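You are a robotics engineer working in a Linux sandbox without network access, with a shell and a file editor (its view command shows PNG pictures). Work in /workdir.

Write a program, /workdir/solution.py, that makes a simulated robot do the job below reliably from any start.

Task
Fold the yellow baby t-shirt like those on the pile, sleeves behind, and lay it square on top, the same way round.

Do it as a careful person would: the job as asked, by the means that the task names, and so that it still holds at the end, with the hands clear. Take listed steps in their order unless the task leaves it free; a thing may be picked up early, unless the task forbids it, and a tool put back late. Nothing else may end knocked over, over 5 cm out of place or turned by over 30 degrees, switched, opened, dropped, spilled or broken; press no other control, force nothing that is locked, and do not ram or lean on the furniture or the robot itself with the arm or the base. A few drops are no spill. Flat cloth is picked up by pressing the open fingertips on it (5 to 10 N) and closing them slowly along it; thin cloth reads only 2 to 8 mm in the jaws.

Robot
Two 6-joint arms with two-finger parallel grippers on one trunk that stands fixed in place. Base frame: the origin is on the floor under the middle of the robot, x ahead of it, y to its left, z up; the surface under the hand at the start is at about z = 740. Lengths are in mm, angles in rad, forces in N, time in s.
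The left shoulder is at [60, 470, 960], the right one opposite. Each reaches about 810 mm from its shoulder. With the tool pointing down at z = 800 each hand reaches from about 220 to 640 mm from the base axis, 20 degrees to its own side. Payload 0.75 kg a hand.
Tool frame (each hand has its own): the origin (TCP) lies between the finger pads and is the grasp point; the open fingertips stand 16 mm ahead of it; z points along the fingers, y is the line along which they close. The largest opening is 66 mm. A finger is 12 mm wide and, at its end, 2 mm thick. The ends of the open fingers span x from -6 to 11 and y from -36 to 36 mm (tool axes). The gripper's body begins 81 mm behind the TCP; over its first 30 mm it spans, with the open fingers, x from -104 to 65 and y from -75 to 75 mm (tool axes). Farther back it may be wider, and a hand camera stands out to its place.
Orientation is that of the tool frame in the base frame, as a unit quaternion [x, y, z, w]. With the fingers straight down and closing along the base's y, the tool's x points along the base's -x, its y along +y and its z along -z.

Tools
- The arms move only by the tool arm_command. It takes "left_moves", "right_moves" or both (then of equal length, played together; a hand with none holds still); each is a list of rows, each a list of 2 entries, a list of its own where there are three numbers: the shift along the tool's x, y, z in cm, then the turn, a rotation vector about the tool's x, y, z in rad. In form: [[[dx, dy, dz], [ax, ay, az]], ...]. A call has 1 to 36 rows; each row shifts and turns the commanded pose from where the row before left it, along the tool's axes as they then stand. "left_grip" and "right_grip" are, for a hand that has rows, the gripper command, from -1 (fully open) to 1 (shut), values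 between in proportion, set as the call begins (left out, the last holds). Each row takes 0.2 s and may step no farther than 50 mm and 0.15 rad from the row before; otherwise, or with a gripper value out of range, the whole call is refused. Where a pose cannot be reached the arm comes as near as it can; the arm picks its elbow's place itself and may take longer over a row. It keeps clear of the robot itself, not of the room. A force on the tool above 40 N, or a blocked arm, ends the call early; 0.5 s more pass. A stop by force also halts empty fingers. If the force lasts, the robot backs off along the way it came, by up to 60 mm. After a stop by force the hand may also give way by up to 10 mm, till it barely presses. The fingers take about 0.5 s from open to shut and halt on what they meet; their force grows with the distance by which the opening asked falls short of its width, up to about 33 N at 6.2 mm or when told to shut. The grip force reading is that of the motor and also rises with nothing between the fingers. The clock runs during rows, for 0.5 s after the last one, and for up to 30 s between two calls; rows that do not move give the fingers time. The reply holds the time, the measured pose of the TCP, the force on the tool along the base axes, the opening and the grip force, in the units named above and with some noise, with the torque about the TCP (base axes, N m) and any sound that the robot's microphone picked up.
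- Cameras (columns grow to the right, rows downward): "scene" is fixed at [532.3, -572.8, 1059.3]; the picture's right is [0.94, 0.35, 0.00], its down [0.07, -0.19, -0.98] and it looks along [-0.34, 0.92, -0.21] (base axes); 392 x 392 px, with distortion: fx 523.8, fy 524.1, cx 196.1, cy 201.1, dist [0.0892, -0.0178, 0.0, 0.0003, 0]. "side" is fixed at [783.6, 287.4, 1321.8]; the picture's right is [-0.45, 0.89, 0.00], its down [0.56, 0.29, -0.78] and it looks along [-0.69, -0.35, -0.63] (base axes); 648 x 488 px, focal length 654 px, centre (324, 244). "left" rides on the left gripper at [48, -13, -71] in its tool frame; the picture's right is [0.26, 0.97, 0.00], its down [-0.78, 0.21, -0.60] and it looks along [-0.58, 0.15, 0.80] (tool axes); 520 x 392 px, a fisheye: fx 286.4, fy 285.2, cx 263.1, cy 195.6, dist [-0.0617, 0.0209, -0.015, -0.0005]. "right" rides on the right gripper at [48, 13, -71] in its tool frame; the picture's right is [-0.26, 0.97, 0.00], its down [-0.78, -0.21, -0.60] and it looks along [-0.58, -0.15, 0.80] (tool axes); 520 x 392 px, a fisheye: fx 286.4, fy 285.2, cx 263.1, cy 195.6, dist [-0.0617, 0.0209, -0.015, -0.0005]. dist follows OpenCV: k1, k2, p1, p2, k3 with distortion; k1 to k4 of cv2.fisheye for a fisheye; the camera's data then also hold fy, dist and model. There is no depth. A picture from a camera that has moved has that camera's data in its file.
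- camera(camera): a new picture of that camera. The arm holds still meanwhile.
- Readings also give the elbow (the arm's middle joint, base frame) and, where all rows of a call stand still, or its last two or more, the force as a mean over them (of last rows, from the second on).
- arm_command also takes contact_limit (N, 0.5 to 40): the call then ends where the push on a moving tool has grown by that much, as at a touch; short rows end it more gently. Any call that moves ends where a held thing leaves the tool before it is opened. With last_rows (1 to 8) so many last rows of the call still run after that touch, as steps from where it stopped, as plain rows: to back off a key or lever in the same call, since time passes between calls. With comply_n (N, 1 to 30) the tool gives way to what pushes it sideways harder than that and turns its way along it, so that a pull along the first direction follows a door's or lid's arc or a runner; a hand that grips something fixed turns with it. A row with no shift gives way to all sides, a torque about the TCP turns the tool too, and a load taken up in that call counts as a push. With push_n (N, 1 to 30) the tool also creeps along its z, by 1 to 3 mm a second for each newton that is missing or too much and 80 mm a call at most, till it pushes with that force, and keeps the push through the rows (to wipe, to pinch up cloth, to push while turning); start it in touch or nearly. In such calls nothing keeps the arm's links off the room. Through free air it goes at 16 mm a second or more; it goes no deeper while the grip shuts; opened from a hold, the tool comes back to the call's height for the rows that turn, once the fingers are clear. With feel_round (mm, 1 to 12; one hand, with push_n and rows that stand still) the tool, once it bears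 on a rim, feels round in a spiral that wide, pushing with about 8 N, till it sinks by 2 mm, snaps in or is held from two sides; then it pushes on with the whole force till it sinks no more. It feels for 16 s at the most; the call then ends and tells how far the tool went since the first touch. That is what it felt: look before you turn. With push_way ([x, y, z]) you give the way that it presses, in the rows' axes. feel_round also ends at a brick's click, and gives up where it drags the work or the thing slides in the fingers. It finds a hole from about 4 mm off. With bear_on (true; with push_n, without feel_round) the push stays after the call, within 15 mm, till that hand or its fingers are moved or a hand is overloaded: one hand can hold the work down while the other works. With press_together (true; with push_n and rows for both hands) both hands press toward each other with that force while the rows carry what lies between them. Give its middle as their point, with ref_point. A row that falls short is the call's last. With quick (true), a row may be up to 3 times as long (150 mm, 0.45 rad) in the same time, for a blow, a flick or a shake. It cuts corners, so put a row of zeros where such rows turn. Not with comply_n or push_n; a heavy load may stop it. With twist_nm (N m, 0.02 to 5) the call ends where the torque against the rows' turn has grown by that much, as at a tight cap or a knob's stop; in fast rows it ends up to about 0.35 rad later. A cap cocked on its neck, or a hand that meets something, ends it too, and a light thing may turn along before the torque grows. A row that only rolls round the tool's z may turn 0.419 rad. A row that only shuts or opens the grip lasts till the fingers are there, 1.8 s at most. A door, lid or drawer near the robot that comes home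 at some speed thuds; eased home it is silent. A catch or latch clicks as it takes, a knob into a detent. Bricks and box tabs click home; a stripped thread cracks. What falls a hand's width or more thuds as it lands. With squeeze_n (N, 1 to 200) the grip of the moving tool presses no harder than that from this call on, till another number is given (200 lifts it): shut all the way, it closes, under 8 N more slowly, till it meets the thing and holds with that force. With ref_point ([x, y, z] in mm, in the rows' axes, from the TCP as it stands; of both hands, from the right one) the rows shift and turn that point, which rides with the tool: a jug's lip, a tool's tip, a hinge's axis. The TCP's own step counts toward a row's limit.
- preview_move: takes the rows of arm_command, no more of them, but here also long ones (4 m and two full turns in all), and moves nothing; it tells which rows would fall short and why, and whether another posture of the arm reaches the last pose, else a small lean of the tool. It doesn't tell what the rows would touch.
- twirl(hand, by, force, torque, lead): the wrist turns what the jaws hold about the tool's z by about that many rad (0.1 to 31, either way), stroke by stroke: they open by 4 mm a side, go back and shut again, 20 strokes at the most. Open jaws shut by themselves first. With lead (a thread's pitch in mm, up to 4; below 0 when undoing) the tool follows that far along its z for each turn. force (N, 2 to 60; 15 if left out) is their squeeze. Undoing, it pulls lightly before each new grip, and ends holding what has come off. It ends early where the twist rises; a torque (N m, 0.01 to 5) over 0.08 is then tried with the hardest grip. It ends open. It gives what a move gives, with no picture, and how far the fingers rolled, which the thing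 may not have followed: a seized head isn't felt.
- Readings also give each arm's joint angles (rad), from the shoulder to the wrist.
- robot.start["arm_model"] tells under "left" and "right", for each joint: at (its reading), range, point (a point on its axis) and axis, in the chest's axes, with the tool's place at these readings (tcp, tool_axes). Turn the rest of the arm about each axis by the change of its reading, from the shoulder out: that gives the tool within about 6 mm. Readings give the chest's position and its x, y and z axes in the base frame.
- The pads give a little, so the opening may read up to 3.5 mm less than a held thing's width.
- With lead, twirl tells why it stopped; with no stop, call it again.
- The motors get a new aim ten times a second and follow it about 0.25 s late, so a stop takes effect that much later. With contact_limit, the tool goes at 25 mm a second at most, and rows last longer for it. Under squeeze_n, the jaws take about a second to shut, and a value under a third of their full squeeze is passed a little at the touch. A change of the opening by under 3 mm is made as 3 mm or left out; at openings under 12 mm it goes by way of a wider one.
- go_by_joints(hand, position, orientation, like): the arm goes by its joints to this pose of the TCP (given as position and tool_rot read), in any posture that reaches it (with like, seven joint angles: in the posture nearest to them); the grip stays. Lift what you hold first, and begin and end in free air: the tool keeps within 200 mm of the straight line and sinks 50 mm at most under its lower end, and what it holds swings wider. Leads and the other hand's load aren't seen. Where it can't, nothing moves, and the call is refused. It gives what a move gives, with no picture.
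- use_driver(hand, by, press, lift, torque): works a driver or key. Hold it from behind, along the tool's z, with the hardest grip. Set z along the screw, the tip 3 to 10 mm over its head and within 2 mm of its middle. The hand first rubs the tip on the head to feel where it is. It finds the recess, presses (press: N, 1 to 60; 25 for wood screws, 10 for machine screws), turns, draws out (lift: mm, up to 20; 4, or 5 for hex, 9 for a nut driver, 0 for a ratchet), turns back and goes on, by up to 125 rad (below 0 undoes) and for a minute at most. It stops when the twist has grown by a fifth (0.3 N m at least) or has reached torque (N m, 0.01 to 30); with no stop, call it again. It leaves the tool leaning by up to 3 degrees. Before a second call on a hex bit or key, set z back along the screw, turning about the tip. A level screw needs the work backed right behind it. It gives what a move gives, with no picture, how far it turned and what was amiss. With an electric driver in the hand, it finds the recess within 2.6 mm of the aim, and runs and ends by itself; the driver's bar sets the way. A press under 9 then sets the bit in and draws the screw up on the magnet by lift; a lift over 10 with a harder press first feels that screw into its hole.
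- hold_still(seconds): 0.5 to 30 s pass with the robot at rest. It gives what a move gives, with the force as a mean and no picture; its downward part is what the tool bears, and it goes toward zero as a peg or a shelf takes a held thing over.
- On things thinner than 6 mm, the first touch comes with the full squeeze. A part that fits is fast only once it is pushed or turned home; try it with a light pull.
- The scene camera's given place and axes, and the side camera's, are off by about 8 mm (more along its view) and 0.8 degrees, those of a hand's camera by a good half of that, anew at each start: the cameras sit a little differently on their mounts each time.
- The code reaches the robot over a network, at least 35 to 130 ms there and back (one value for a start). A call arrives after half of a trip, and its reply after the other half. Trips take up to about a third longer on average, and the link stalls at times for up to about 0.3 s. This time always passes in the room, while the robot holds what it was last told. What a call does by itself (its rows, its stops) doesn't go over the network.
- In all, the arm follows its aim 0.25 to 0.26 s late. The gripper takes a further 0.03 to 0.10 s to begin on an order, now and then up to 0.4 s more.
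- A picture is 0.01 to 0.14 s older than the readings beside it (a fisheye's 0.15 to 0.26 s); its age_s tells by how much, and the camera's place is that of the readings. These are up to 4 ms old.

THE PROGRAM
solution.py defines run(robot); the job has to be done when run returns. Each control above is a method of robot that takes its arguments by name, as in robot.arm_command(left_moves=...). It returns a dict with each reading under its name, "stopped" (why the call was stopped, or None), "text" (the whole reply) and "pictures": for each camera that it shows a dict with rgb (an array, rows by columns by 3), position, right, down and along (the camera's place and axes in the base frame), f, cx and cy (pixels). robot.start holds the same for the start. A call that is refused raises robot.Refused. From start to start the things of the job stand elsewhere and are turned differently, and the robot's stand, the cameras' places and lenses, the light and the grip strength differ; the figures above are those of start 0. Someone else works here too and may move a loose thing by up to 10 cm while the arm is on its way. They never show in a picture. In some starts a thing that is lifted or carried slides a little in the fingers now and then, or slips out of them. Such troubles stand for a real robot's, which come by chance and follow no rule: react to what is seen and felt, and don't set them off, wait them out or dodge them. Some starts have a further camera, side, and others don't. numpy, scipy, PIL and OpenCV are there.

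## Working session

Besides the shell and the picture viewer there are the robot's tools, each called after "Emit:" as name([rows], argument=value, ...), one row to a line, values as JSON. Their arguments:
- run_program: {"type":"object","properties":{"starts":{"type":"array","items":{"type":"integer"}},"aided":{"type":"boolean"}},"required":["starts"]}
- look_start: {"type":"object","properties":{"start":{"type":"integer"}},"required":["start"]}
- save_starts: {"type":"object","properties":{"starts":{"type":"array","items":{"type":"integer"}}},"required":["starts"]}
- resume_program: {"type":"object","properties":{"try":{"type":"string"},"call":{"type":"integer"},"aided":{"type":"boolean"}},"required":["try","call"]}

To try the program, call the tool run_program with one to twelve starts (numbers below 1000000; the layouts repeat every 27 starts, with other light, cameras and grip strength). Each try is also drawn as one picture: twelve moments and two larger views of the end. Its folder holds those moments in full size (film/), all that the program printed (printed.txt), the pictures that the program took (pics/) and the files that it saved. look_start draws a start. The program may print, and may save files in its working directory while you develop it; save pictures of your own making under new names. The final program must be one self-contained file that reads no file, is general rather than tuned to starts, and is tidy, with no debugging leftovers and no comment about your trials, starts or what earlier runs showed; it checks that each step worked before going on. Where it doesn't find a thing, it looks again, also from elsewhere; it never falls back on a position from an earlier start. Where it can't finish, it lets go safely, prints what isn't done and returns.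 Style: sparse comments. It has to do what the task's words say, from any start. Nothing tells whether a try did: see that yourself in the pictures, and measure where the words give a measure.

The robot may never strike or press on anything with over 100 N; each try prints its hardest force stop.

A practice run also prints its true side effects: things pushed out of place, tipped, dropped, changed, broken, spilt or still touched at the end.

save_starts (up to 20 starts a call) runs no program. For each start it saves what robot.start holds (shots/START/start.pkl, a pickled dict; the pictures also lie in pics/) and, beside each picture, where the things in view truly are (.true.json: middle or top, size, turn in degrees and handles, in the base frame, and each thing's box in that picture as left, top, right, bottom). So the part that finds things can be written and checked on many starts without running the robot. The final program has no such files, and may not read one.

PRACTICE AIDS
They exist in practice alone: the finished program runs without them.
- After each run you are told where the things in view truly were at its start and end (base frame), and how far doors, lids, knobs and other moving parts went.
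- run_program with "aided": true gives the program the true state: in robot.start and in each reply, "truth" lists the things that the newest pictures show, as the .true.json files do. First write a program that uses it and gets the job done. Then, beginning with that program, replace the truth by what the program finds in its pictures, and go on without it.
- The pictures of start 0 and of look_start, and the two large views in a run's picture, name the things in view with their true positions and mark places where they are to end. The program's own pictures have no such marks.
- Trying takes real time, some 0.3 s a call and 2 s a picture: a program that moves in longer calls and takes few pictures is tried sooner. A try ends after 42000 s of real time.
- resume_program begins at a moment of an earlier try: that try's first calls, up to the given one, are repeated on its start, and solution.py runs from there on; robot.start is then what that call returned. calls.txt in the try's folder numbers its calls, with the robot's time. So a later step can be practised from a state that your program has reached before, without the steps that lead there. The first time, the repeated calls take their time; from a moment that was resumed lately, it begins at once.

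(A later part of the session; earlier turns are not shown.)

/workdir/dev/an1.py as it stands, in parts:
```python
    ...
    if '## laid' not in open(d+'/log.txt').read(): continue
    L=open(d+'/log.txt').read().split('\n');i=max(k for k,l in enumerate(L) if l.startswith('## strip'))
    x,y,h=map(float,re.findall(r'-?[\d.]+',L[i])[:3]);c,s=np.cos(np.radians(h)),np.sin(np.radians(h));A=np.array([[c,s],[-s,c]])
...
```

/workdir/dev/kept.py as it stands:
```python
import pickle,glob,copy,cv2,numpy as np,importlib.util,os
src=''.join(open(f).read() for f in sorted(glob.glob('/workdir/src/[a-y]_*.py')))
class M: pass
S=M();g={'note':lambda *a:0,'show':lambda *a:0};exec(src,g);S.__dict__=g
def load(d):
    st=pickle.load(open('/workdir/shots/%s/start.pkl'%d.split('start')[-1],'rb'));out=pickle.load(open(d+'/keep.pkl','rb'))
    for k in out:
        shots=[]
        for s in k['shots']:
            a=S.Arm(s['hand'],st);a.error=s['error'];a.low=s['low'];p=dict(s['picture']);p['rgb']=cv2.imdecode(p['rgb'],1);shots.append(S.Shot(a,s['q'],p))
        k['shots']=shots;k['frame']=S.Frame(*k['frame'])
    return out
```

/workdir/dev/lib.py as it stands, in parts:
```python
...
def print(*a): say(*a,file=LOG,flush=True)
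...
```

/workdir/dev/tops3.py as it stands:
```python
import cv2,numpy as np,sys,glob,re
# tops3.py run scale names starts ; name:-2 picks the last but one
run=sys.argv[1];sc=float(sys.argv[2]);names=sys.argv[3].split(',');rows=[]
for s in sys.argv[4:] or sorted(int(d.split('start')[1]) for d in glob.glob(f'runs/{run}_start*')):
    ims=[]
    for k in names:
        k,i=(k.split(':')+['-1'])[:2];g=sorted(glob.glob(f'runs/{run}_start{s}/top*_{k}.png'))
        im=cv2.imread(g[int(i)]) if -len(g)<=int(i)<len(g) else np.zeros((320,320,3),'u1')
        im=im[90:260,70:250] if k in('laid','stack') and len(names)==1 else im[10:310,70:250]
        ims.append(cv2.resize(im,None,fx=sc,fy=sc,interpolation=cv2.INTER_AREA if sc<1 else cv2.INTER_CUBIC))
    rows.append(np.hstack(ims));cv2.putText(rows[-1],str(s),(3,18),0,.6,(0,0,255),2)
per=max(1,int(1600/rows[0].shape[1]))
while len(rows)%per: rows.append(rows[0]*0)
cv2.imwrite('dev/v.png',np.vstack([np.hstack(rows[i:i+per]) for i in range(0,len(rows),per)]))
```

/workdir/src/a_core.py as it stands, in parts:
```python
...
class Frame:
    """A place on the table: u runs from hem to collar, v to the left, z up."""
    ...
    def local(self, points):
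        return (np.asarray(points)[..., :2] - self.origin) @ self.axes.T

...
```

Emit:
run_program(starts=[81,82,83,84,85,86,87,88,89,90,94,95], aided=true)

```text
start 81: the program ran to its end; ended at 168 s after 105 calls; force stops 0; side effects: none; picture: runs/023_start81/film.png
truly, at the start (base frame, mm): baby t-shirt middle [462.0, 69.0, 742.0], its own corners (two of the hem, then the upper outer ends) [[276.0, 199.0, 742.0], [283.0, -70.0, 744.0], [554.0, -138.0, 743.0], [544.0, 280.0, 743.0]], the middle of its top edge [622.0, 73.0, 742.0], 100% lying open; folded baby t-shirt middle [339.0, -351.0, 770.0], turned -54.0 degrees; folded baby t-shirt middle [340.0, -361.0, 750.0], turned -57.0 degrees
truly, at the end (base frame, mm): baby t-shirt middle [329.0, -353.0, 794.0], its own corners (two of the hem, then the upper outer ends) [[343.0, -276.0, 785.0], [392.0, -390.0, 795.0], [347.0, -309.0, 785.0], [392.0, -358.0, 790.0]], the middle of its top edge [411.0, -306.0, 782.0], 29% lying open; folded baby t-shirt middle [343.0, -351.0, 770.0], turned -58.0 degrees; folded baby t-shirt middle [341.0, -352.0, 750.0], turned -59.0 degrees
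81 {'FOLD_LINES': {-1: (64, 78), 1: (66, 78)}}
strip <278 62 -5.6> [150 136 128 126 130]
laid -99 83 [[75 79 93 71] [63 67 77 71]]
The shirt lies folded on the pile, within 14 mm of its edges and size.
time 167.9

start 82: the program ran to its end; ended at 162 s after 99 calls; force stops 0; side effects: none; picture: runs/023_start82/film.png
truly, at the start (base frame, mm): baby t-shirt middle [380.0, 34.0, 742.0], its own corners (two of the hem, then the upper outer ends) [[179.0, 139.0, 742.0], [220.0, -127.0, 744.0], [498.0, -160.0, 743.0], [435.0, 253.0, 743.0]], the middle of its top edge [539.0, 58.0, 742.0], 100% lying open; folded baby t-shirt middle [438.0, -334.0, 770.0], turned -95.0 degrees; folded baby t-shirt middle [434.0, -347.0, 750.0], turned -97.0 degrees
truly, at the end (base frame, mm): baby t-shirt middle [433.0, -336.0, 794.0], its own corners (two of the hem, then the upper outer ends) [[511.0, -305.0, 791.0], [499.0, -393.0, 785.0], [465.0, -331.0, 791.0], [467.0, -389.0, 802.0]], the middle of its top edge [515.0, -348.0, 782.0], 26% lying open; folded baby t-shirt middle [442.0, -332.0, 770.0], turned -99.0 degrees; folded baby t-shirt middle [439.0, -342.0, 750.0], turned -100.0 degrees
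82 {'FOLD_LINES': {-1: (64, 78), 1: (66, 78)}}
strip <284 46 -1.5> [140 130 128 124 132]
laid -93 79 [[65 65 69 73] [73 75 83 87]]
The shirt lies folded on the pile, within 8 mm of its edges and size.
time 161.4

start 83: the program ran to its end; ended at 197 s after 123 calls; force stops 0; side effects: none; picture: runs/023_start83/film.png
truly, at the start (base frame, mm): baby t-shirt middle [409.0, -41.0, 742.0], its own corners (two of the hem, then the upper outer ends) [[228.0, 95.0, 742.0], [225.0, -174.0, 744.0], [494.0, -251.0, 743.0], [498.0, 167.0, 743.0]], the middle of its top edge [569.0, -43.0, 742.0], 100% lying open; folded baby t-shirt middle [337.0, -366.0, 770.0], turned -61.0 degrees; folded baby t-shirt middle [337.0, -372.0, 750.0], turned -64.0 degrees
truly, at the end (base frame, mm): baby t-shirt middle [335.0, -374.0, 796.0], its own corners (two of the hem, then the upper outer ends) [[377.0, -318.0, 782.0], [385.0, -396.0, 782.0], [388.0, -381.0, 781.0], [395.0, -397.0, 792.0]], the middle of its top edge [426.0, -343.0, 780.0], 28% lying open; folded baby t-shirt middle [341.0, -368.0, 770.0], turned -69.0 degrees; folded baby t-shirt middle [340.0, -366.0, 750.0], turned -71.0 degrees
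83 {'FOLD_LINES': {-1: (64, 78), 1: (66, 78)}}
strip <255 54 -3.8> [104 106 118 116 134]
laid -95 89 [[63 73 81 65] [57 69 83 91]]
The shirt lies folded on the pile, within 13 mm of its edges and size.
mishap the yellow cloth has been moved
time 197.0

start 84: the program ran to its end; ended at 167 s after 102 calls; force stops 0; side effects: none; picture: runs/023_start84/film.png
truly, at the start (base frame, mm): baby t-shirt middle [433.0, -56.0, 742.0], its own corners (two of the hem, then the upper outer ends) [[259.0, 89.0, 742.0], [243.0, -179.0, 744.0], [507.0, -270.0, 743.0], [533.0, 147.0, 743.0]], the middle of its top edge [593.0, -66.0, 742.0], 100% lying open; folded baby t-shirt middle [326.0, -397.0, 770.0], turned -80.0 degrees; folded baby t-shirt middle [326.0, -401.0, 750.0], turned -83.0 degrees
truly, at the end (base frame, mm): baby t-shirt middle [312.0, -397.0, 794.0], its own corners (two of the hem, then the upper outer ends) [[364.0, -369.0, 795.0], [356.0, -446.0, 796.0], [351.0, -366.0, 791.0], [382.0, -417.0, 783.0]], the middle of its top edge [406.0, -400.0, 782.0], 29% lying open; folded baby t-shirt middle [324.0, -400.0, 770.0], turned -85.0 degrees; folded baby t-shirt middle [325.0, -400.0, 750.0], turned -87.0 degrees
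84 {'FOLD_LINES': {-1: (66, 82), 1: (70, 82)}}
strip <267 51 -2.7> [142 134 130 128 138]
laid -103 83 [[76 75 81 87] [66 71 77 81]]
The shirt lies folded on the pile, within 18 mm of its edges and size.
time 166.3

start 85: the program ran to its end; ended at 138 s after 87 calls; force stops 0; side effects: none; picture: runs/023_start85/film.png
truly, at the start (base frame, mm): baby t-shirt middle [441.0, 34.0, 742.0], its own corners (two of the hem, then the upper outer ends) [[265.0, 176.0, 742.0], [253.0, -93.0, 744.0], [519.0, -179.0, 743.0], [537.0, 239.0, 743.0]], the middle of its top edge [601.0, 27.0, 742.0], 100% lying open; folded baby t-shirt middle [477.0, -348.0, 770.0], turned -72.0 degrees; folded baby t-shirt middle [478.0, -351.0, 750.0], turned -75.0 degrees
truly, at the end (base frame, mm): baby t-shirt middle [476.0, -347.0, 795.0], its own corners (two of the hem, then the upper outer ends) [[525.0, -270.0, 785.0], [512.0, -368.0, 786.0], [515.0, -342.0, 781.0], [541.0, -369.0, 792.0]], the middle of its top edge [575.0, -341.0, 778.0], 29% lying open; folded baby t-shirt middle [480.0, -338.0, 770.0], turned -76.0 degrees; folded baby t-shirt middle [479.0, -336.0, 750.0], turned -77.0 degrees; rubber duck middle [800.0, -410.0, 778.0], turned -125.0 degrees
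85 {'FOLD_LINES': {-1: (66, 82), 1: (70, 82)}}
strip <274 40 -3.1> [136 130 126 122 130]
laid -99 91 [[67 71 67 73] [71 79 89 91]]
The shirt lies folded on the pile, within 19 mm of its edges and size.
time 137.3

start 86: the program ran to its end; ended at 167 s after 102 calls; force stops 0; side effects: none; picture: runs/023_start86/film.png
truly, at the start (base frame, mm): baby t-shirt middle [449.0, -51.0, 742.0], its own corners (two of the hem, then the upper outer ends) [[266.0, 83.0, 742.0], [267.0, -186.0, 744.0], [537.0, -260.0, 743.0], [535.0, 158.0, 743.0]], the middle of its top edge [609.0, -51.0, 742.0], 100% lying open; folded baby t-shirt middle [443.0, -514.0, 770.0], turned -66.0 degrees; folded baby t-shirt middle [443.0, -517.0, 750.0], turned -68.0 degrees
truly, at the end (base frame, mm): baby t-shirt middle [439.0, -513.0, 794.0], its own corners (two of the hem, then the upper outer ends) [[492.0, -440.0, 786.0], [508.0, -545.0, 787.0], [473.0, -463.0, 794.0], [475.0, -510.0, 795.0]], the middle of its top edge [517.0, -477.0, 782.0], 28% lying open; folded baby t-shirt middle [442.0, -513.0, 770.0], turned -71.0 degrees; folded baby t-shirt middle [442.0, -510.0, 750.0], turned -71.0 degrees
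86 {'FOLD_LINES': {-1: (66, 82), 1: (70, 82)}, 'GRASP': 45}
strip <267 50 -2.0> [139 134 132 132 138]
laid -91 85 [[73 73 77 81] [65 71 79 83]]
The shirt lies folded on the pile, within 6 mm of its edges and size.
time 166.3

start 87: the program ran to its end; ended at 183 s after 110 calls; force stops 0; side effects: none; picture: runs/023_start87/film.png
truly, at the start (base frame, mm): baby t-shirt middle [471.0, -39.0, 742.0], its own corners (two of the hem, then the upper outer ends) [[270.0, 64.0, 742.0], [314.0, -201.0, 744.0], [593.0, -230.0, 743.0], [523.0, 182.0, 743.0]], the middle of its top edge [630.0, -12.0, 742.0], 100% lying open; folded baby t-shirt middle [422.0, -417.0, 770.0], turned -94.0 degrees; folded baby t-shirt middle [418.0, -429.0, 750.0], turned -97.0 degrees
truly, at the end (base frame, mm): baby t-shirt middle [407.0, -418.0, 794.0], its own corners (two of the hem, then the upper outer ends) [[453.0, -399.0, 802.0], [473.0, -487.0, 786.0], [442.0, -384.0, 789.0], [443.0, -465.0, 794.0]], the middle of its top edge [492.0, -442.0, 782.0], 27% lying open; folded baby t-shirt middle [418.0, -415.0, 770.0], turned -99.0 degrees; folded baby t-shirt middle [416.0, -426.0, 750.0], turned -100.0 degrees
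87 {'FOLD_LINES': {-1: (62, 76), 1: (68, 82)}}
strip <286 48 -1.3> [136 132 130 124 128]
laid -97 79 [[69 75 75 63] [65 73 83 91]]
The shirt lies folded on the pile, within 12 mm of its edges and size.
time 182.6

start 88: the program ran to its end; ended at 176 s after 113 calls; force stops 0; side effects: none; picture: runs/023_start88/film.png
truly, at the start (base frame, mm): baby t-shirt middle [392.0, 67.0, 742.0], its own corners (two of the hem, then the upper outer ends) [[210.0, 202.0, 742.0], [209.0, -67.0, 744.0], [478.0, -142.0, 743.0], [480.0, 276.0, 743.0]], the middle of its top edge [552.0, 66.0, 742.0], 100% lying open; folded baby t-shirt middle [324.0, -273.0, 770.0], turned -114.0 degrees; folded baby t-shirt middle [317.0, -283.0, 750.0], turned -117.0 degrees; pack of baby wipes middle [730.0, 480.0, 766.0], turned -96.0 degrees
truly, at the end (base frame, mm): baby t-shirt middle [313.0, -262.0, 795.0], its own corners (two of the hem, then the upper outer ends) [[401.0, -216.0, 784.0], [347.0, -325.0, 784.0], [368.0, -257.0, 795.0], [324.0, -311.0, 801.0]], the middle of its top edge [397.0, -291.0, 782.0], 28% lying open; folded baby t-shirt middle [320.0, -268.0, 770.0], turned -115.0 degrees; folded baby t-shirt middle [316.0, -275.0, 750.0], turned -115.0 degrees
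88 {'FOLD_LINES': {-1: (62, 76), 1: (68, 82)}}
strip <284 72 -6.0> [124 120 118 116 126]
laid -95 79 [[72 75 79 85] [58 69 75 79]]
The shirt lies folded on the pile, within 10 mm of its edges and size.
time 175.6

start 89: the program ran to its end; ended at 185 s after 115 calls; force stops 0; side effects: none; picture: runs/023_start89/film.png
truly, at the start (base frame, mm): baby t-shirt middle [392.0, 10.0, 742.0], its own corners (two of the hem, then the upper outer ends) [[197.0, 126.0, 742.0], [224.0, -142.0, 744.0], [500.0, -189.0, 743.0], [458.0, 227.0, 743.0]], the middle of its top edge [552.0, 27.0, 742.0], 100% lying open; folded baby t-shirt middle [449.0, -419.0, 770.0], turned -106.0 degrees; folded baby t-shirt middle [443.0, -434.0, 750.0], turned -108.0 degrees
truly, at the end (base frame, mm): baby t-shirt middle [439.0, -420.0, 793.0], its own corners (two of the hem, then the upper outer ends) [[519.0, -382.0, 783.0], [480.0, -498.0, 784.0], [484.0, -470.0, 785.0], [471.0, -471.0, 802.0]], the middle of its top edge [522.0, -440.0, 782.0], 28% lying open; folded baby t-shirt middle [444.0, -420.0, 770.0], turned -110.0 degrees; folded baby t-shirt middle [441.0, -429.0, 750.0], turned -111.0 degrees; rubber duck middle [800.0, -460.0, 778.0], turned -125.0 degrees
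89 {'FOLD_LINES': {-1: (62, 76), 1: (68, 82)}, 'GRASP': 45}
strip <279 42 -1.7> [150 136 132 132 136]
laid -93 81 [[74 75 79 83] [65 73 81 83]]
The shirt lies folded on the pile, within 8 mm of its edges and size.
time 185.2

start 90: the program ran to its end; ended at 182 s after 114 calls; force stops 0; side effects: none; picture: runs/023_start90/film.png
truly, at the start (base frame, mm): baby t-shirt middle [393.0, -4.0, 742.0], its own corners (two of the hem, then the upper outer ends) [[188.0, 92.0, 742.0], [242.0, -172.0, 744.0], [521.0, -192.0, 743.0], [438.0, 218.0, 743.0]], the middle of its top edge [551.0, 27.0, 742.0], 100% lying open; folded baby t-shirt middle [401.0, -439.0, 770.0], turned -122.0 degrees; folded baby t-shirt middle [393.0, -444.0, 750.0], turned -125.0 degrees; rubber duck middle [800.0, -510.0, 778.0], turned -125.0 degrees
truly, at the end (base frame, mm): baby t-shirt middle [391.0, -436.0, 790.0], its own corners (two of the hem, then the upper outer ends) [[489.0, -397.0, 764.0], [371.0, -533.0, 788.0], [400.0, -491.0, 787.0], [436.0, -473.0, 789.0]], the middle of its top edge [476.0, -487.0, 781.0], 35% lying open; folded baby t-shirt middle [395.0, -444.0, 770.0], turned -126.0 degrees; folded baby t-shirt middle [398.0, -439.0, 750.0], turned -126.0 degrees
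90 {'FOLD_LINES': {-1: (68, 86), 1: (72, 86)}}
strip <294 32 1.1> [174 164 154 148 150]
laid -95 91 [[81 87 97 79] [81 81 89 79]]
The shirt is not folded neatly on the pile: it is 28 mm off the pile's outline.
time 182.0

start 94: the program ran to its end; ended at 182 s after 112 calls; force stops 0; side effects: none; picture: runs/023_start94/film.png
truly, at the start (base frame, mm): baby t-shirt middle [445.0, -11.0, 742.0], its own corners (two of the hem, then the upper outer ends) [[249.0, 103.0, 742.0], [278.0, -164.0, 744.0], [555.0, -209.0, 743.0], [509.0, 207.0, 743.0]], the middle of its top edge [604.0, 7.0, 742.0], 100% lying open; folded baby t-shirt middle [467.0, -398.0, 770.0], turned -100.0 degrees; folded baby t-shirt middle [462.0, -414.0, 750.0], turned -103.0 degrees
truly, at the end (base frame, mm): baby t-shirt middle [446.0, -393.0, 793.0], its own corners (two of the hem, then the upper outer ends) [[537.0, -347.0, 788.0], [492.0, -461.0, 788.0], [465.0, -409.0, 790.0], [500.0, -429.0, 792.0]], the middle of its top edge [532.0, -414.0, 783.0], 29% lying open; folded baby t-shirt middle [456.0, -398.0, 770.0], turned -106.0 degrees; folded baby t-shirt middle [454.0, -407.0, 750.0], turned -105.0 degrees; rubber duck middle [800.0, -460.0, 778.0], turned -125.0 degrees
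94 {'FOLD_LINES': {-1: (68, 86), 1: (72, 86)}, 'GRASP': 45}
strip <270 51 -4.2> [154 142 140 138 138]
laid -99 77 [[73 77 87 81] [73 75 77 77]]
The shirt lies folded on the pile, within 14 mm of its edges and size.
time 181.5

start 95: the program ran to its end; ended at 185 s after 116 calls; force stops 0; side effects: none; picture: runs/023_start95/film.png
truly, at the start (base frame, mm): baby t-shirt middle [384.0, -84.0, 742.0], its own corners (two of the hem, then the upper outer ends) [[223.0, 76.0, 742.0], [184.0, -190.0, 744.0], [440.0, -303.0, 743.0], [501.0, 110.0, 743.0]], the middle of its top edge [543.0, -107.0, 742.0], 100% lying open; folded baby t-shirt middle [456.0, -505.0, 770.0], turned -119.0 degrees; folded baby t-shirt middle [449.0, -512.0, 750.0], turned -121.0 degrees
truly, at the end (base frame, mm): baby t-shirt middle [450.0, -491.0, 795.0], its own corners (two of the hem, then the upper outer ends) [[541.0, -478.0, 788.0], [450.0, -569.0, 787.0], [477.0, -522.0, 787.0], [495.0, -537.0, 798.0]], the middle of its top edge [526.0, -536.0, 782.0], 30% lying open; folded baby t-shirt middle [462.0, -497.0, 770.0], turned -121.0 degrees; folded baby t-shirt middle [459.0, -500.0, 750.0], turned -122.0 degrees; rubber duck middle [750.0, -560.0, 778.0], turned -125.0 degrees; cotton bud pot middle [740.0, -700.0, 787.0], turned -70.0 degrees
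95 {'FOLD_LINES': {-1: (68, 86), 1: (72, 86)}, 'GRASP': 45}
strip <265 70 -7.4> [152 144 138 142 140]
laid -103 77 [[75 77 83 85] [76 83 91 89]]
The shirt lies folded on the pile, within 20 mm of its edges and size.
time 185.0
```

```bash
cd /workdir && python3 dev/an1.py 023 && python3 dev/tops3.py 023 2.2 laid
```

```text
023:81 strip own 0,28 12,-70 248,59 266,-34 n -1 | W [138, 146, 170, 142] | laid own 38,66 20,-59 25,33 38,-32 n 79,3 c 74,-66 71,80 -89,68 -90,-62 top 814.0
023:82 strip own -1,20 1,-32 261,13 268,-36 n -3 | W [138, 140, 152, 160] | laid own 64,36 67,-53 23,5 34,-53 n 75,-6 c 62,-80 72,63 -86,58 -87,-64 top 816.0
023:83 strip own 25,-12 41,14 290,1 279,-28 n 7 | W [120, 142, 164, 156] | laid own 52,34 32,-42 40,-29 40,-47 n 89,-8 c 64,-91 80,67 -84,56 -74,-53 top 826.0
023:84 strip own 12,14 5,-34 260,40 282,-42 n -5 | W [142, 146, 158, 168] | laid own 43,28 27,-48 30,31 56,-22 n 80,-6 c 65,-81 72,89 -87,73 -92,-60 top 812.0
023:85 strip own 4,19 3,-17 262,3 275,-32 n -4 | W [138, 150, 156, 164] | laid own 61,55 24,-38 34,-12 52,-46 n 91,-28 c 96,-76 85,54 -69,64 -94,-64 top 816.0
023:86 strip own 13,46 5,-29 268,55 245,-11 n 6 | W [138, 144, 156, 164] | laid own 71,52 52,-52 46,38 33,-8 n 81,10 c 76,-77 76,82 -79,63 -84,-65 top 816.0
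023:87 strip own 0,14 -4,-34 237,27 268,-38 n -1 | W [134, 148, 158, 154] | laid own 32,22 65,-62 18,34 33,-45 n 77,-15 c 63,-88 74,61 -81,62 -89,-60 top 816.0
023:88 strip own -3,13 4,-12 248,22 264,-37 n -5 | W [130, 144, 154, 164] | laid own 49,89 48,-39 38,31 21,-36 n 78,12 c 61,-80 87,59 -90,59 -90,-48 top 818.0
023:89 strip own 3,36 7,-45 295,-9 276,-24 n 2 | W [139, 148, 160, 166] | laid own 58,62 60,-60 55,-33 43,-39 n 78,7 c 71,-77 70,85 -80,65 -84,-64 top 811.0
023:90 strip own -4,57 0,-74 271,-21 255,-34 n 10 | W [162, 168, 186, 158] | laid own 47,93 32,-86 31,-35 50,0 n 89,13 c 81,-73 69,97 -82,75 -86,-77 top 815.0
023:94 strip own 0,32 9,-73 259,-10 269,-45 n 2 | W [146, 152, 164, 158] | laid own 63,73 52,-51 13,-8 51,-18 n 75,6 c 72,-72 51,95 -91,62 -89,-69 top 811.0
023:95 strip own -3,41 -5,-48 259,2 272,-26 n -2 | W [151, 160, 174, 174] | laid own 56,58 27,-67 27,-13 49,-15 n 73,2 c 69,-76 63,83 -79,72 -95,-69 top 814.0
```

View /workdir/dev/v.png

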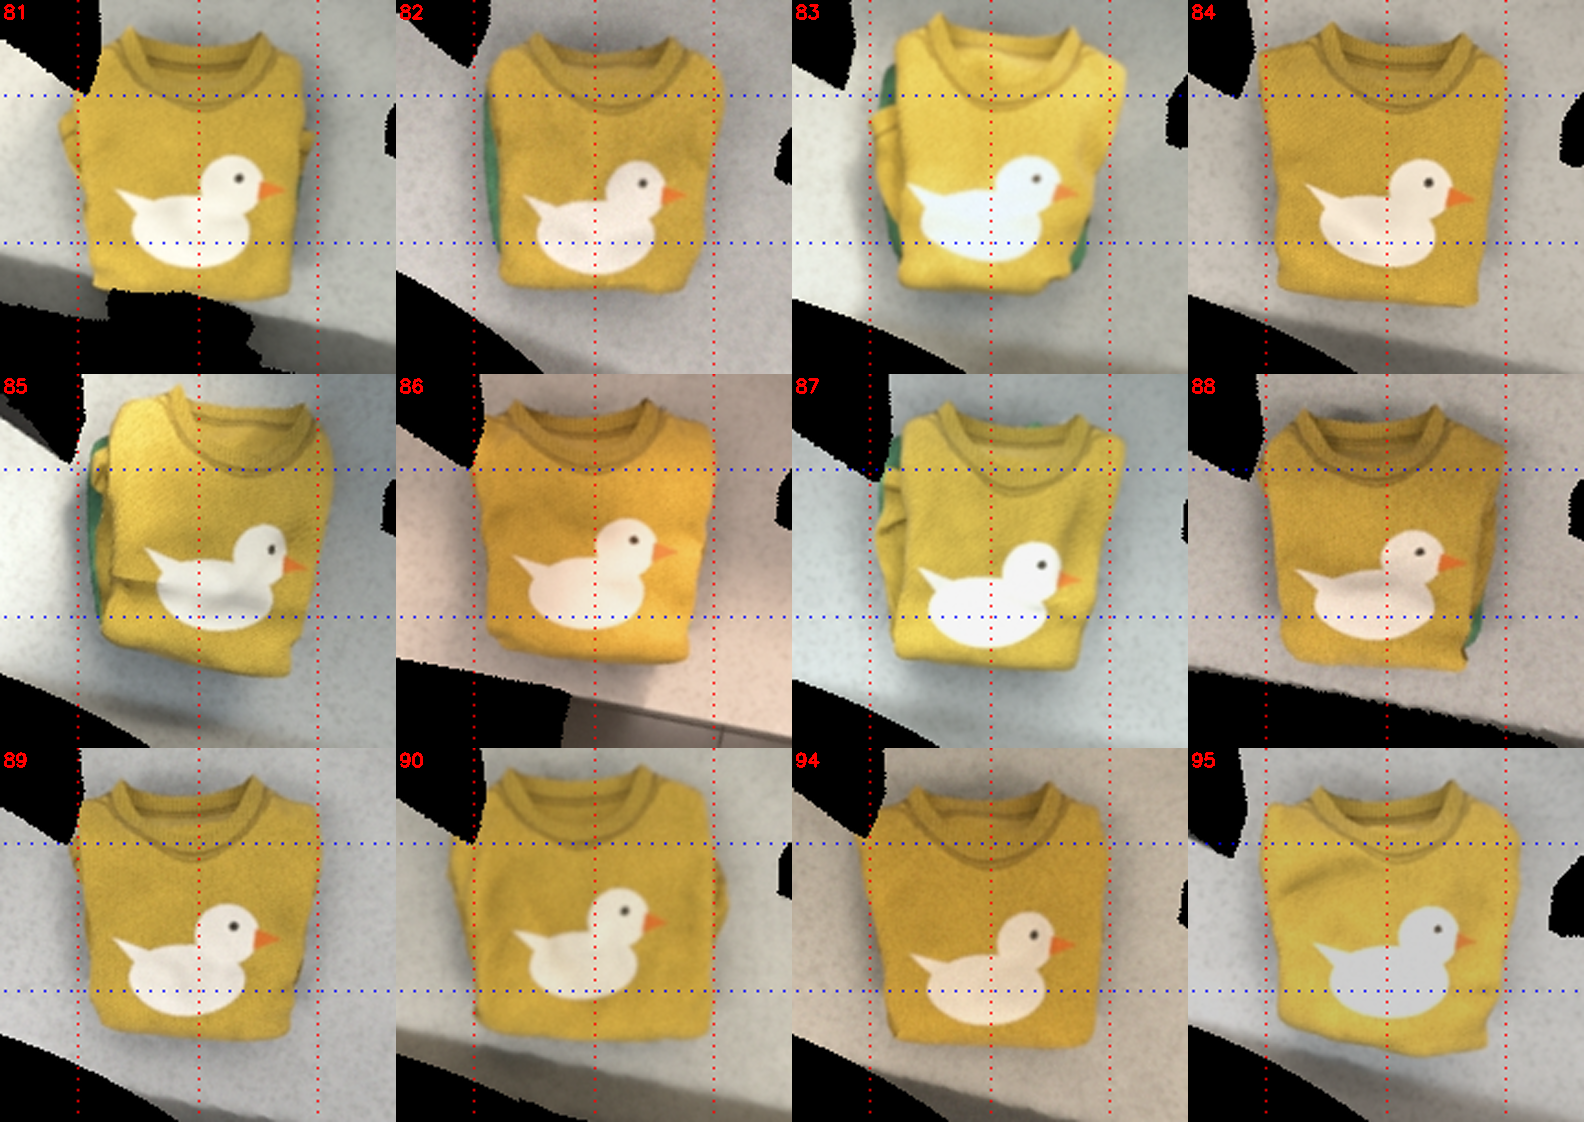

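```bash
cd /workdir && for s in 81 82 83 84 85 86 87 88 89 90 94 95; do echo "$s $(grep -h -E '^## (bite|side)' runs/023_start$s/log.txt | tail -5 | sed -E 's/## //; s/bite//; s/\.[0-9]+ / /g;s/\.[0-9]+\]/]/g' | tr '\n' ' ')"; done; python3 dev/tops3.py 023 1.1 again:-3,strip
```

```text
81 side1 [[75 67 63 61 59]]  l:[3 [-0 -1 3]] r:[3 [2 -1 -0]]  r:[4 [-1 5 -0]] side2 [[75 71 67 65 65] [75 65 61 61 65]]  l:[6 [0 -0 -0]] r:[7 [-5 0 -3]] 
82  r:[5 [5 7 1]] l:[3 [0 2 -3]] side1 [[67 63 65 63 63]]  l:[6 [0 -0 3]] r:[4 [7 2 1]] side2 [[73 71 69 63 67] [67 59 59 61 63]]  l:[7 [0 -0 2]] r:[6 [-2 -2 -2]] 
83  l:[3 [-2 -4 2]] r:[3 [4 -1 -3]] side2 [[61 61 61 59 65] [43 45 55 59 67]]  l:[4 [0 -1 -0]] r:[3 [4 -3 -6]]  l:[6 [0 -3 0]] r:[4 [3 -2 -6]]  r:[3 [5 -0 -7]] 
84  r:[5 [5 5 5]] l:[4 [-1 2 -1]] side1 [[59 61 63 63 61]]  l:[6 [0 -2 3]] r:[5 [5 -0 -3]] side2 [[79 75 69 67 73] [63 59 61 59 65]]  l:[7 [-0 -3 0]] r:[7 [1 -3 -4]] 
85  r:[4 [2 4 5]] l:[4 [2 3 5]] side1 [[64 65 67 65 67]]  l:[4 [-0 -1 3]] r:[4 [4 -2 -0]] side2 [[71 67 61 57 61] [65 63 65 65 69]]  l:[6 [-0 -1 -0]] r:[6 [-4 -2 -1]] 
86  r:[4 [0 4 1]] l:[3 [0 1 -0]] side1 [[65 61 65 69 69]]  l:[4 [-0 -4 3]] r:[7 [2 -0 -1]] side2 [[77 75 69 65 65] [63 59 63 67 73]]  l:[7 [2 -3 1]] r:[6 [-0 -1 -4]] 
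87 side1 [[51 53 55 59 65]]  l:[3 [1 1 3]] r:[3 [0 -2 -4]]  r:[4 [0 2 -4]] side2 [[85 83 75 67 67] [49 49 53 59 63]]  l:[6 [-0 1 -0]] r:[6 [1 -2 -6]] 
88 side1 [[59 57 59 61 61]]  l:[4 [0 -1 1]] r:[2 [6 -1 -0]]  r:[4 [1 4 0]] side2 [[67 65 61 57 61] [59 55 57 59 65]]  l:[6 [0 -0 -0]] r:[5 [0 -3 -5]] 
89  l:[3 [0 -3 4]] r:[3 [6 -2 -2]]  l:[3 [7 -0 3]] r:[3 [0 2 -1]]  r:[3 [2 2 -1]] side2 [[90 81 71 67 69] [59 57 59 65 67]]  l:[6 [1 -0 -0]] r:[5 [2 -2 -4]] 
90 side1 [[80 75 75 75 79]]  l:[5 [0 -3 2]] r:[3 [0 -0 -2]]  r:[4 [0 1 -2]] side2 [[99 91 79 71 75] [76 73 75 75 77]]  l:[6 [-1 -1 -0]] r:[6 [-3 -1 -3]] 
94 side1 [[63 63 63 61 61]]  l:[5 [-0 -2 2]] r:[3 [1 1 -3]]  r:[4 [3 1 -3]] side2 [[87 83 77 75 75] [67 59 61 61 63]]  l:[6 [-1 -2 -0]] r:[6 [-0 -0 -5]] 
95 side1 [[61 61 57 55 55]]  l:[4 [0 0 4]] r:[3 [4 1 -3]]  r:[4 [2 1 -3]] side2 [[91 89 81 83 83] [62 57 53 55 55]]  l:[7 [1 -1 0]] r:[7 [-1 -1 -2]] 
```

View /workdir/dev/v.png

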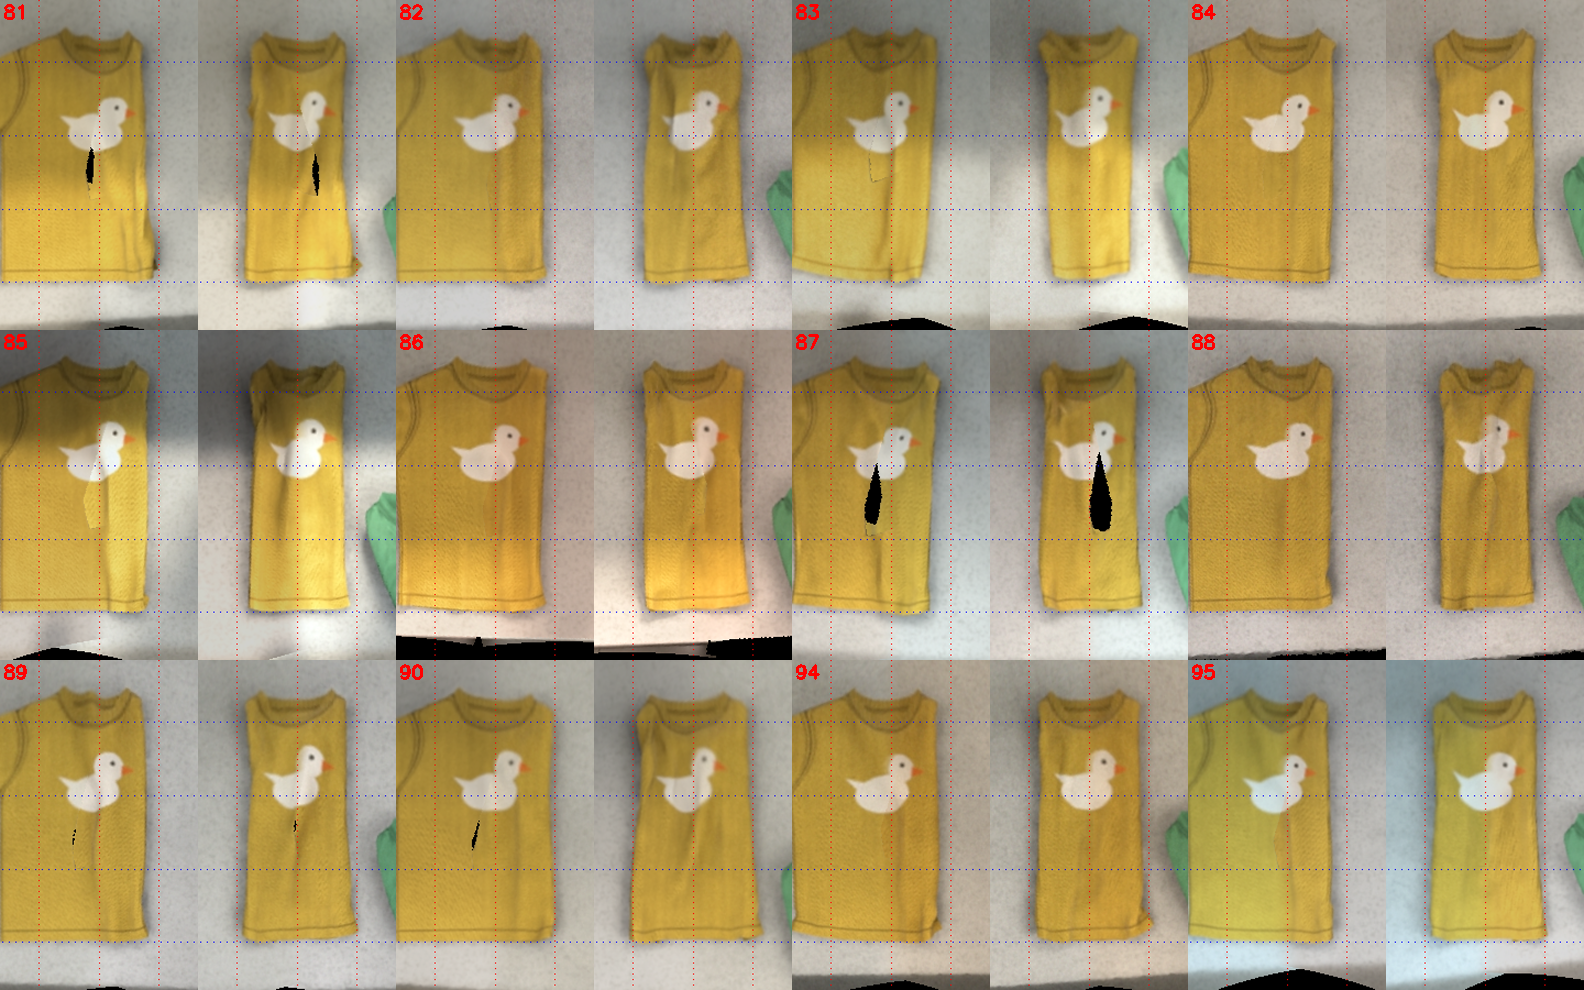

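```bash
cd /workdir && cat > dev/an4.py <<'E'
import sys,glob,re
for run in sys.argv[1:]:
  for d in sorted(glob.glob(f'runs/{run}_start*')):
    L=[l for l in open(d+'/log.txt') if l.startswith('##')];out=[];cur=[]
    for l in L:
        if l.startswith('## hover'): cur=[]
        if l.startswith('## bite'): cur.append(''.join(h+b for h,b in re.findall(r'(\w):\[(-?[\d.]+)',l)))
        if l.startswith('## held'): h=l[8:].strip()
        if l.startswith(('## side','## laid')): out.append(' '.join(cur)+' '+h)
    print(d[5:].replace('_start',':'),*out,sep=' | ')
E
python3 dev/an4.py 021 023; grep -h -B1 -A6 "mishap" runs/023_start83/log.txt | cut -c1-150 | grep -v "  T"; grep -h "## hover yellow" runs/023*/log.txt | awk '{print $4}' | sort | head -12 | tr '\n' ' '; grep -c "out of reach" runs/023*/log.txt | tr '\n' ' '
```

```text
021:54 | r5.1l4.0 [3.2 3.8] | l4.6r3.2 r4.2 [4.6 4.0] | l6.7r7.0 [4.6 4.0]
021:55 | r3.8l4.6 [3.4 4.6] | l4.6r3.8 [3.0 3.4] | l6.5r4.9 [3.0 3.4]
021:56 | r3.6l4.4 r3.6 r5.2 [3.6 4.2] | l6.4r3.8 [4.2 3.6] | l6.2r2.8 r3.0 r4.6 [4.2 3.6]
021:58 | r6.5l3.6 l4.3 [3.6 4.3] | l3.6r3.6 l3.6r5.0 l4.8 [4.6 4.6] | l4.8r7.4 [4.6 4.6]
021:61 | r5.5l3.5 l3.5 l6.2 [3.1 3.5] | l5.9r3.1 r3.9 [5.5 3.9] | l7.0r6.2 [5.5 3.9]
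021:64 | r5.2l4.1 [3.5 3.8] | l6.1r3.2 r4.1 [3.5 4.1] | l6.1r6.4 [3.5 4.1]
021:67 | r5.9l4.6 [3.4 4.4]
021:68 | r5.4l3.4 l3.8 [3.4 3.6] | l4.1r3.1 r3.6 r4.1 [4.0 4.0] | l5.2r4.3 r1.1 r3.2 [4.0 4.0]
021:72 | r3.4l5.6 r4.1 [3.9 3.3] | l6.6r4.0 [4.4 3.7] | l6.9r6.4 [4.4 3.7]
021:73 | r3.4l3.4 r4.2l3.8 [4.2 3.8] | l4.0r4.4 [3.8 4.0] | l6.3r7.2 [3.8 4.0]
021:79 | r5.9l7.3 [3.3 3.3] | l7.5r3.5 r4.4 [4.8 4.2] | l7.0r4.4 r5.5 [4.8 4.2]
021:80 | r5.4l3.7 [3.7 3.4] | l4.8r3.1 r3.7 [4.4 3.4] | l5.4r3.7 r7.5 [4.4 3.4]
023:81 | r5.2l4.5 [4.3 3.4] | l3.9r3.1 r4.1 [3.9 4.1] | l6.4r7.3 [6.3 7.0]
023:82 | r5.1l3.8 [3.8 4.9] | l6.2r4.6 [4.9 4.3] | l7.0r6.2 [6.8 5.4]
023:83 | r3.4l3.4 r3.7l3.7 [3.7 3.7] | l3.7r3.7 [3.7 3.7] | l4.1r3.7 l6.5r4.1 r3.1 [6.5 2.7]
023:84 | r5.7l4.5 [4.3 3.4] | l6.0r5.5 [6.2 4.8] | l7.7r7.0 [7.4 6.9]
023:85 | r4.2l4.2 [4.2 4.0] | l4.4r4.8 [4.4 3.4] | l6.9r6.7 [6.5 6.5]
023:86 | r4.4l3.8 [3.8 4.2] | l4.9r7.9 [4.3 3.2] | l7.4r6.8 [6.8 6.4]
023:87 | r5.2l3.5 l4.5 [4.2 3.1] | l3.8r3.1 r4.2 [3.8 3.8] | l6.3r6.6 [6.3 6.6]
023:88 | r4.5l3.5 l4.0 [4.0 4.3] | l4.6r2.9 r4.3 [4.4 4.2] | l6.5r5.5 [6.3 5.3]
023:89 | r3.0l6.0 r4.0 [3.5 3.8] | l3.2r3.5 l3.8r3.5 r3.0 [3.8 3.0] | l6.0r5.0 [5.8 4.8]
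023:90 | r4.0l3.4 l4.7 [4.7 4.0] | l5.0r3.1 r4.3 [5.0 4.0] | l6.2r6.8 [6.2 6.5]
023:94 | r3.2l3.8 r4.0 [3.6 3.8] | l5.1r3.4 r4.4 [4.9 4.2] | l6.3r6.3 [6.1 6.3]
023:95 | r3.4l7.3 r3.4 r5.0 [3.4 3.4] | l4.5r3.1 r4.2 [4.2 3.9] | l7.0r7.0 [6.7 7.0]
## hover yellow 0.27 [-2.7 -7.3] -4.9
## mishap the yellow cloth has been moved
t=175.2 n1  | r [330 -42 860] e[1 0 0] 0.4 F[ -4 -10   0] op 32.6
t=176.0 n1  | r [329 -42 878] e[-1 -1 18] 0.7 F[-3 -6 -1] op 32.6
t=177.3 n3  | r [329 -42 994] e[  1   0 116] 9.3 F[ 1  0 -3] op 66.0
t=180.7 n14  | r [ 325  -68 1006] e[ -4 -26   6] 88.1 F[-6 -6 -4] op 66.0
## stack 1.0 <348 -144 11.0>
0.27 0.30 0.32 0.36 0.40 0.41 0.43 0.44 0.46 0.46 0.49 0.49 runs/023_start81/log.txt:0 runs/023_start82/log.txt:0 runs/023_start83/log.txt:0 runs/023_start84/log.txt:0 runs/023_start85/log.txt:0 runs/023_start86/log.txt:0 runs/023_start87/log.txt:0 runs/023_start88/log.txt:0 runs/023_start89/log.txt:0 runs/023_start90/log.txt:0 runs/023_start94/log.txt:0 runs/023_start95/log.txt:0 
```

```bash
cd /workdir && cat dev/v4.py dev/v3.py | head -20; cat > dev/an5.py <<'E'
import sys,glob,re,ast;sys.path.insert(0,'dev')
from kept import *
rows=[]
for run in sys.argv[1:]:
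  for d in sorted(glob.glob(f'runs/{run}_start*')):
    L=open(d+'/log.txt').read().split('\n')
    if not any(l.startswith('## laid') for l in L): continue
    num=lambda l:list(map(float,re.findall(r'-?\d+\.?\d*',l)))
    i=max(k for k,l in enumerate(L) if l.startswith('## strip'));j=max(k for k,l in enumerate(L) if l.startswith('## laid'))
    st=num(L[i]);b=[l for l in L[i:j] if l.startswith('## bite')];k=L.index(b[0]);m=re.findall(r'\| \w \[([^\]]*)\]',L[k-1]);p=np.array([num(x) for x in m])
    f=S.Frame(*st[:3]);uv=f.local(p)
    u=ast.literal_eval(L[j+1][5:]);g=ast.literal_eval(L[j+2][5:]);pf=S.Frame(*g['centre'][:2],g['yaw']+90)
    t=ast.literal_eval(L[i+1][5:]);c=pf.local(np.array(u['corners']))
    n=pf.local(u['neck'])[1]-c[2:,1].mean()-f.local(t['neck'])[1]
    print(d[5:].replace('_start',':'),'w',st[5],'edge dist',(st[5]/2-abs(uv[:,1])).round(),'du %.0f'%(uv[0,0]-uv[1,0]),'bites',num(b[0])[0],num(b[0])[4],len(b),'skew %.0f'%n,'rear du %.0f'%(c[2,0]-c[3,0]))
E
python3 dev/an5.py 019 021 023
```

```text
VAR={30:dict(),32:dict(w_top=58),33:dict(w_top=66),35:dict(side_open=60),36:dict(side_open=44,force=10),39:dict(force=10),
42:dict(mid_open=66),43:dict(mid_open=66,g=46,pitch=31),44:dict(g=30,pitch=40),47:dict(first=25),49:dict(w_hem=76,w_top=60),50:dict(w_hem=64,force=10,side_open=60)}

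VAR={0:dict(g=45,pitch=31,w_hem=72),1:dict(g=38,pitch=35,w_hem=72),2:dict(g=32,pitch=38,w_hem=72),
4:dict(g=45,pitch=31,w_hem=78,w_top=72),7:dict(g=38,pitch=35,w_hem=78),10:dict(g=32,pitch=38,w_hem=78),
13:dict(g=45,pitch=31,w_hem=66),14:dict(g=38,pitch=35,w_hem=66),18:dict(g=38,pitch=35,w_hem=72,mid_open=34),
19:dict(g=38,pitch=35,w_hem=72,mid_open=56),21:dict(g=45,pitch=33,w_hem=72,drop=26),24:dict(g=45,pitch=33,w_hem=74,w_top=74,drop=8)}Traceback (most recent call last):
  File "/workdir/dev/an5.py", line 15, in <module>
    print(d[5:].replace('_start',':'),'w',st[5],'edge dist',(st[5]/2-abs(uv[:,1])).round(),'du %.0f'%(uv[0,0]-uv[1,0]),'bites',num(b[0])[0],num(b[0])[4],len(b),'skew %.0f'%n,'rear du %.0f'%(c[2,0]-c[3,0]))
                                          ~~^^^
IndexError: list index out of range
```

```bash
cd /workdir && grep -h "## strip" runs/019_start30/log.txt runs/017_start0/log.txt; sed -i "s/st=num(L\[i\]);/st=num(L[i])+[0]*5;/" dev/an5.py; python3 dev/an5.py 019 021 023
```

```text
## strip <255 50 -4.3>
## strip <262 67 -4.2>
019:30 w 0 edge dist [-36. -41.] du 5 bites 6.2 6.4 1 skew -12 rear du 6
019:32 w 0 edge dist [-37. -41.] du 1 bites 6.5 6.1 1 skew -6 rear du 10
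019:33 w 0 edge dist [-39. -41.] du 4 bites 5.9 7.9 1 skew -3 rear du -3
019:35 w 0 edge dist [-36. -42.] du 2 bites 7.0 6.4 1 skew -3 rear du 3
019:36 w 0 edge dist [-40. -40.] du 5 bites 7.0 7.2 1 skew -4 rear du 8
019:39 w 0 edge dist [-43. -37.] du 0 bites 6.8 6.5 1 skew -36 rear du 17
019:42 w 0 edge dist [-40. -44.] du 6 bites 5.2 6.4 1 skew 5 rear du 14
019:43 w 0 edge dist [-45. -49.] du 3 bites 6.9 6.6 1 skew -1 rear du 12
019:44 w 0 edge dist [-28. -32.] du 1 bites 6.1 8.0 1 skew 9 rear du -7
019:47 w 0 edge dist [-40. -39.] du 9 bites 5.5 3.4 3 skew -29 rear du 12
019:49 w 0 edge dist [-40. -39.] du 5 bites 6.8 6.8 1 skew 4 rear du -5
019:50 w 0 edge dist [-40. -40.] du 3 bites 6.4 6.0 1 skew -12 rear du 9
021:54 w 148.0 edge dist [35. 34.] du 1 bites 6.7 7.0 1 skew 5 rear du 4
021:55 w 132.0 edge dist [28. 24.] du -3 bites 6.5 4.9 1 skew 10 rear du -2
021:56 w 114.0 edge dist [22. 10.] du -6 bites 6.2 2.8 3 skew -33 rear du 14
021:58 w 126.0 edge dist [21. 24.] du 5 bites 4.8 7.4 1 skew -18 rear du 17
021:61 w 132.0 edge dist [31. 21.] du 4 bites 7.0 6.2 1 skew 8 rear du -5
021:64 w 122.0 edge dist [21. 18.] du -1 bites 6.1 6.4 1 skew 3 rear du -7
021:68 w 108.0 edge dist [16.  9.] du -4 bites 5.2 4.3 3 skew -28 rear du 9
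021:72 w 136.0 edge dist [29. 25.] du 2 bites 6.9 6.4 1 skew 4 rear du 4
021:73 w 118.0 edge dist [22. 12.] du 1 bites 6.3 7.2 1 skew -1 rear du -6
021:79 w 118.0 edge dist [21. 16.] du -0 bites 7.0 4.4 2 skew -17 rear du -4
021:80 w 126.0 edge dist [29. 15.] du 4 bites 5.4 3.7 2 skew -6 rear du -3
023:81 w 128.0 edge dist [24. 25.] du 5 bites 6.4 7.3 1 skew 0 rear du 2
023:82 w 128.0 edge dist [24. 23.] du 4 bites 7.0 6.2 1 skew 1 rear du 1
023:83 w 118.0 edge dist [19. 16.] du -5 bites 4.1 3.7 3 skew -17 rear du -10
023:84 w 130.0 edge dist [30. 20.] du -1 bites 7.7 7.0 1 skew -7 rear du 5
023:85 w 126.0 edge dist [24. 21.] du 4 bites 6.9 6.7 1 skew -24 rear du 25
023:86 w 132.0 edge dist [24. 20.] du 3 bites 7.4 6.8 1 skew 6 rear du 4
023:87 w 130.0 edge dist [23. 23.] du -3 bites 6.3 6.6 1 skew -15 rear du 7
023:88 w 118.0 edge dist [19. 16.] du 0 bites 6.5 5.5 1 skew 12 rear du -0
023:89 w 132.0 edge dist [22. 18.] du -2 bites 6.0 5.0 1 skew 5 rear du 5
023:90 w 154.0 edge dist [40. 35.] du 3 bites 6.2 6.8 1 skew 4 rear du 4
023:94 w 140.0 edge dist [29. 23.] du -0 bites 6.3 6.3 1 skew 7 rear du -3
023:95 w 138.0 edge dist [25. 22.] du 3 bites 7.0 7.0 1 skew 2 rear du 16
```

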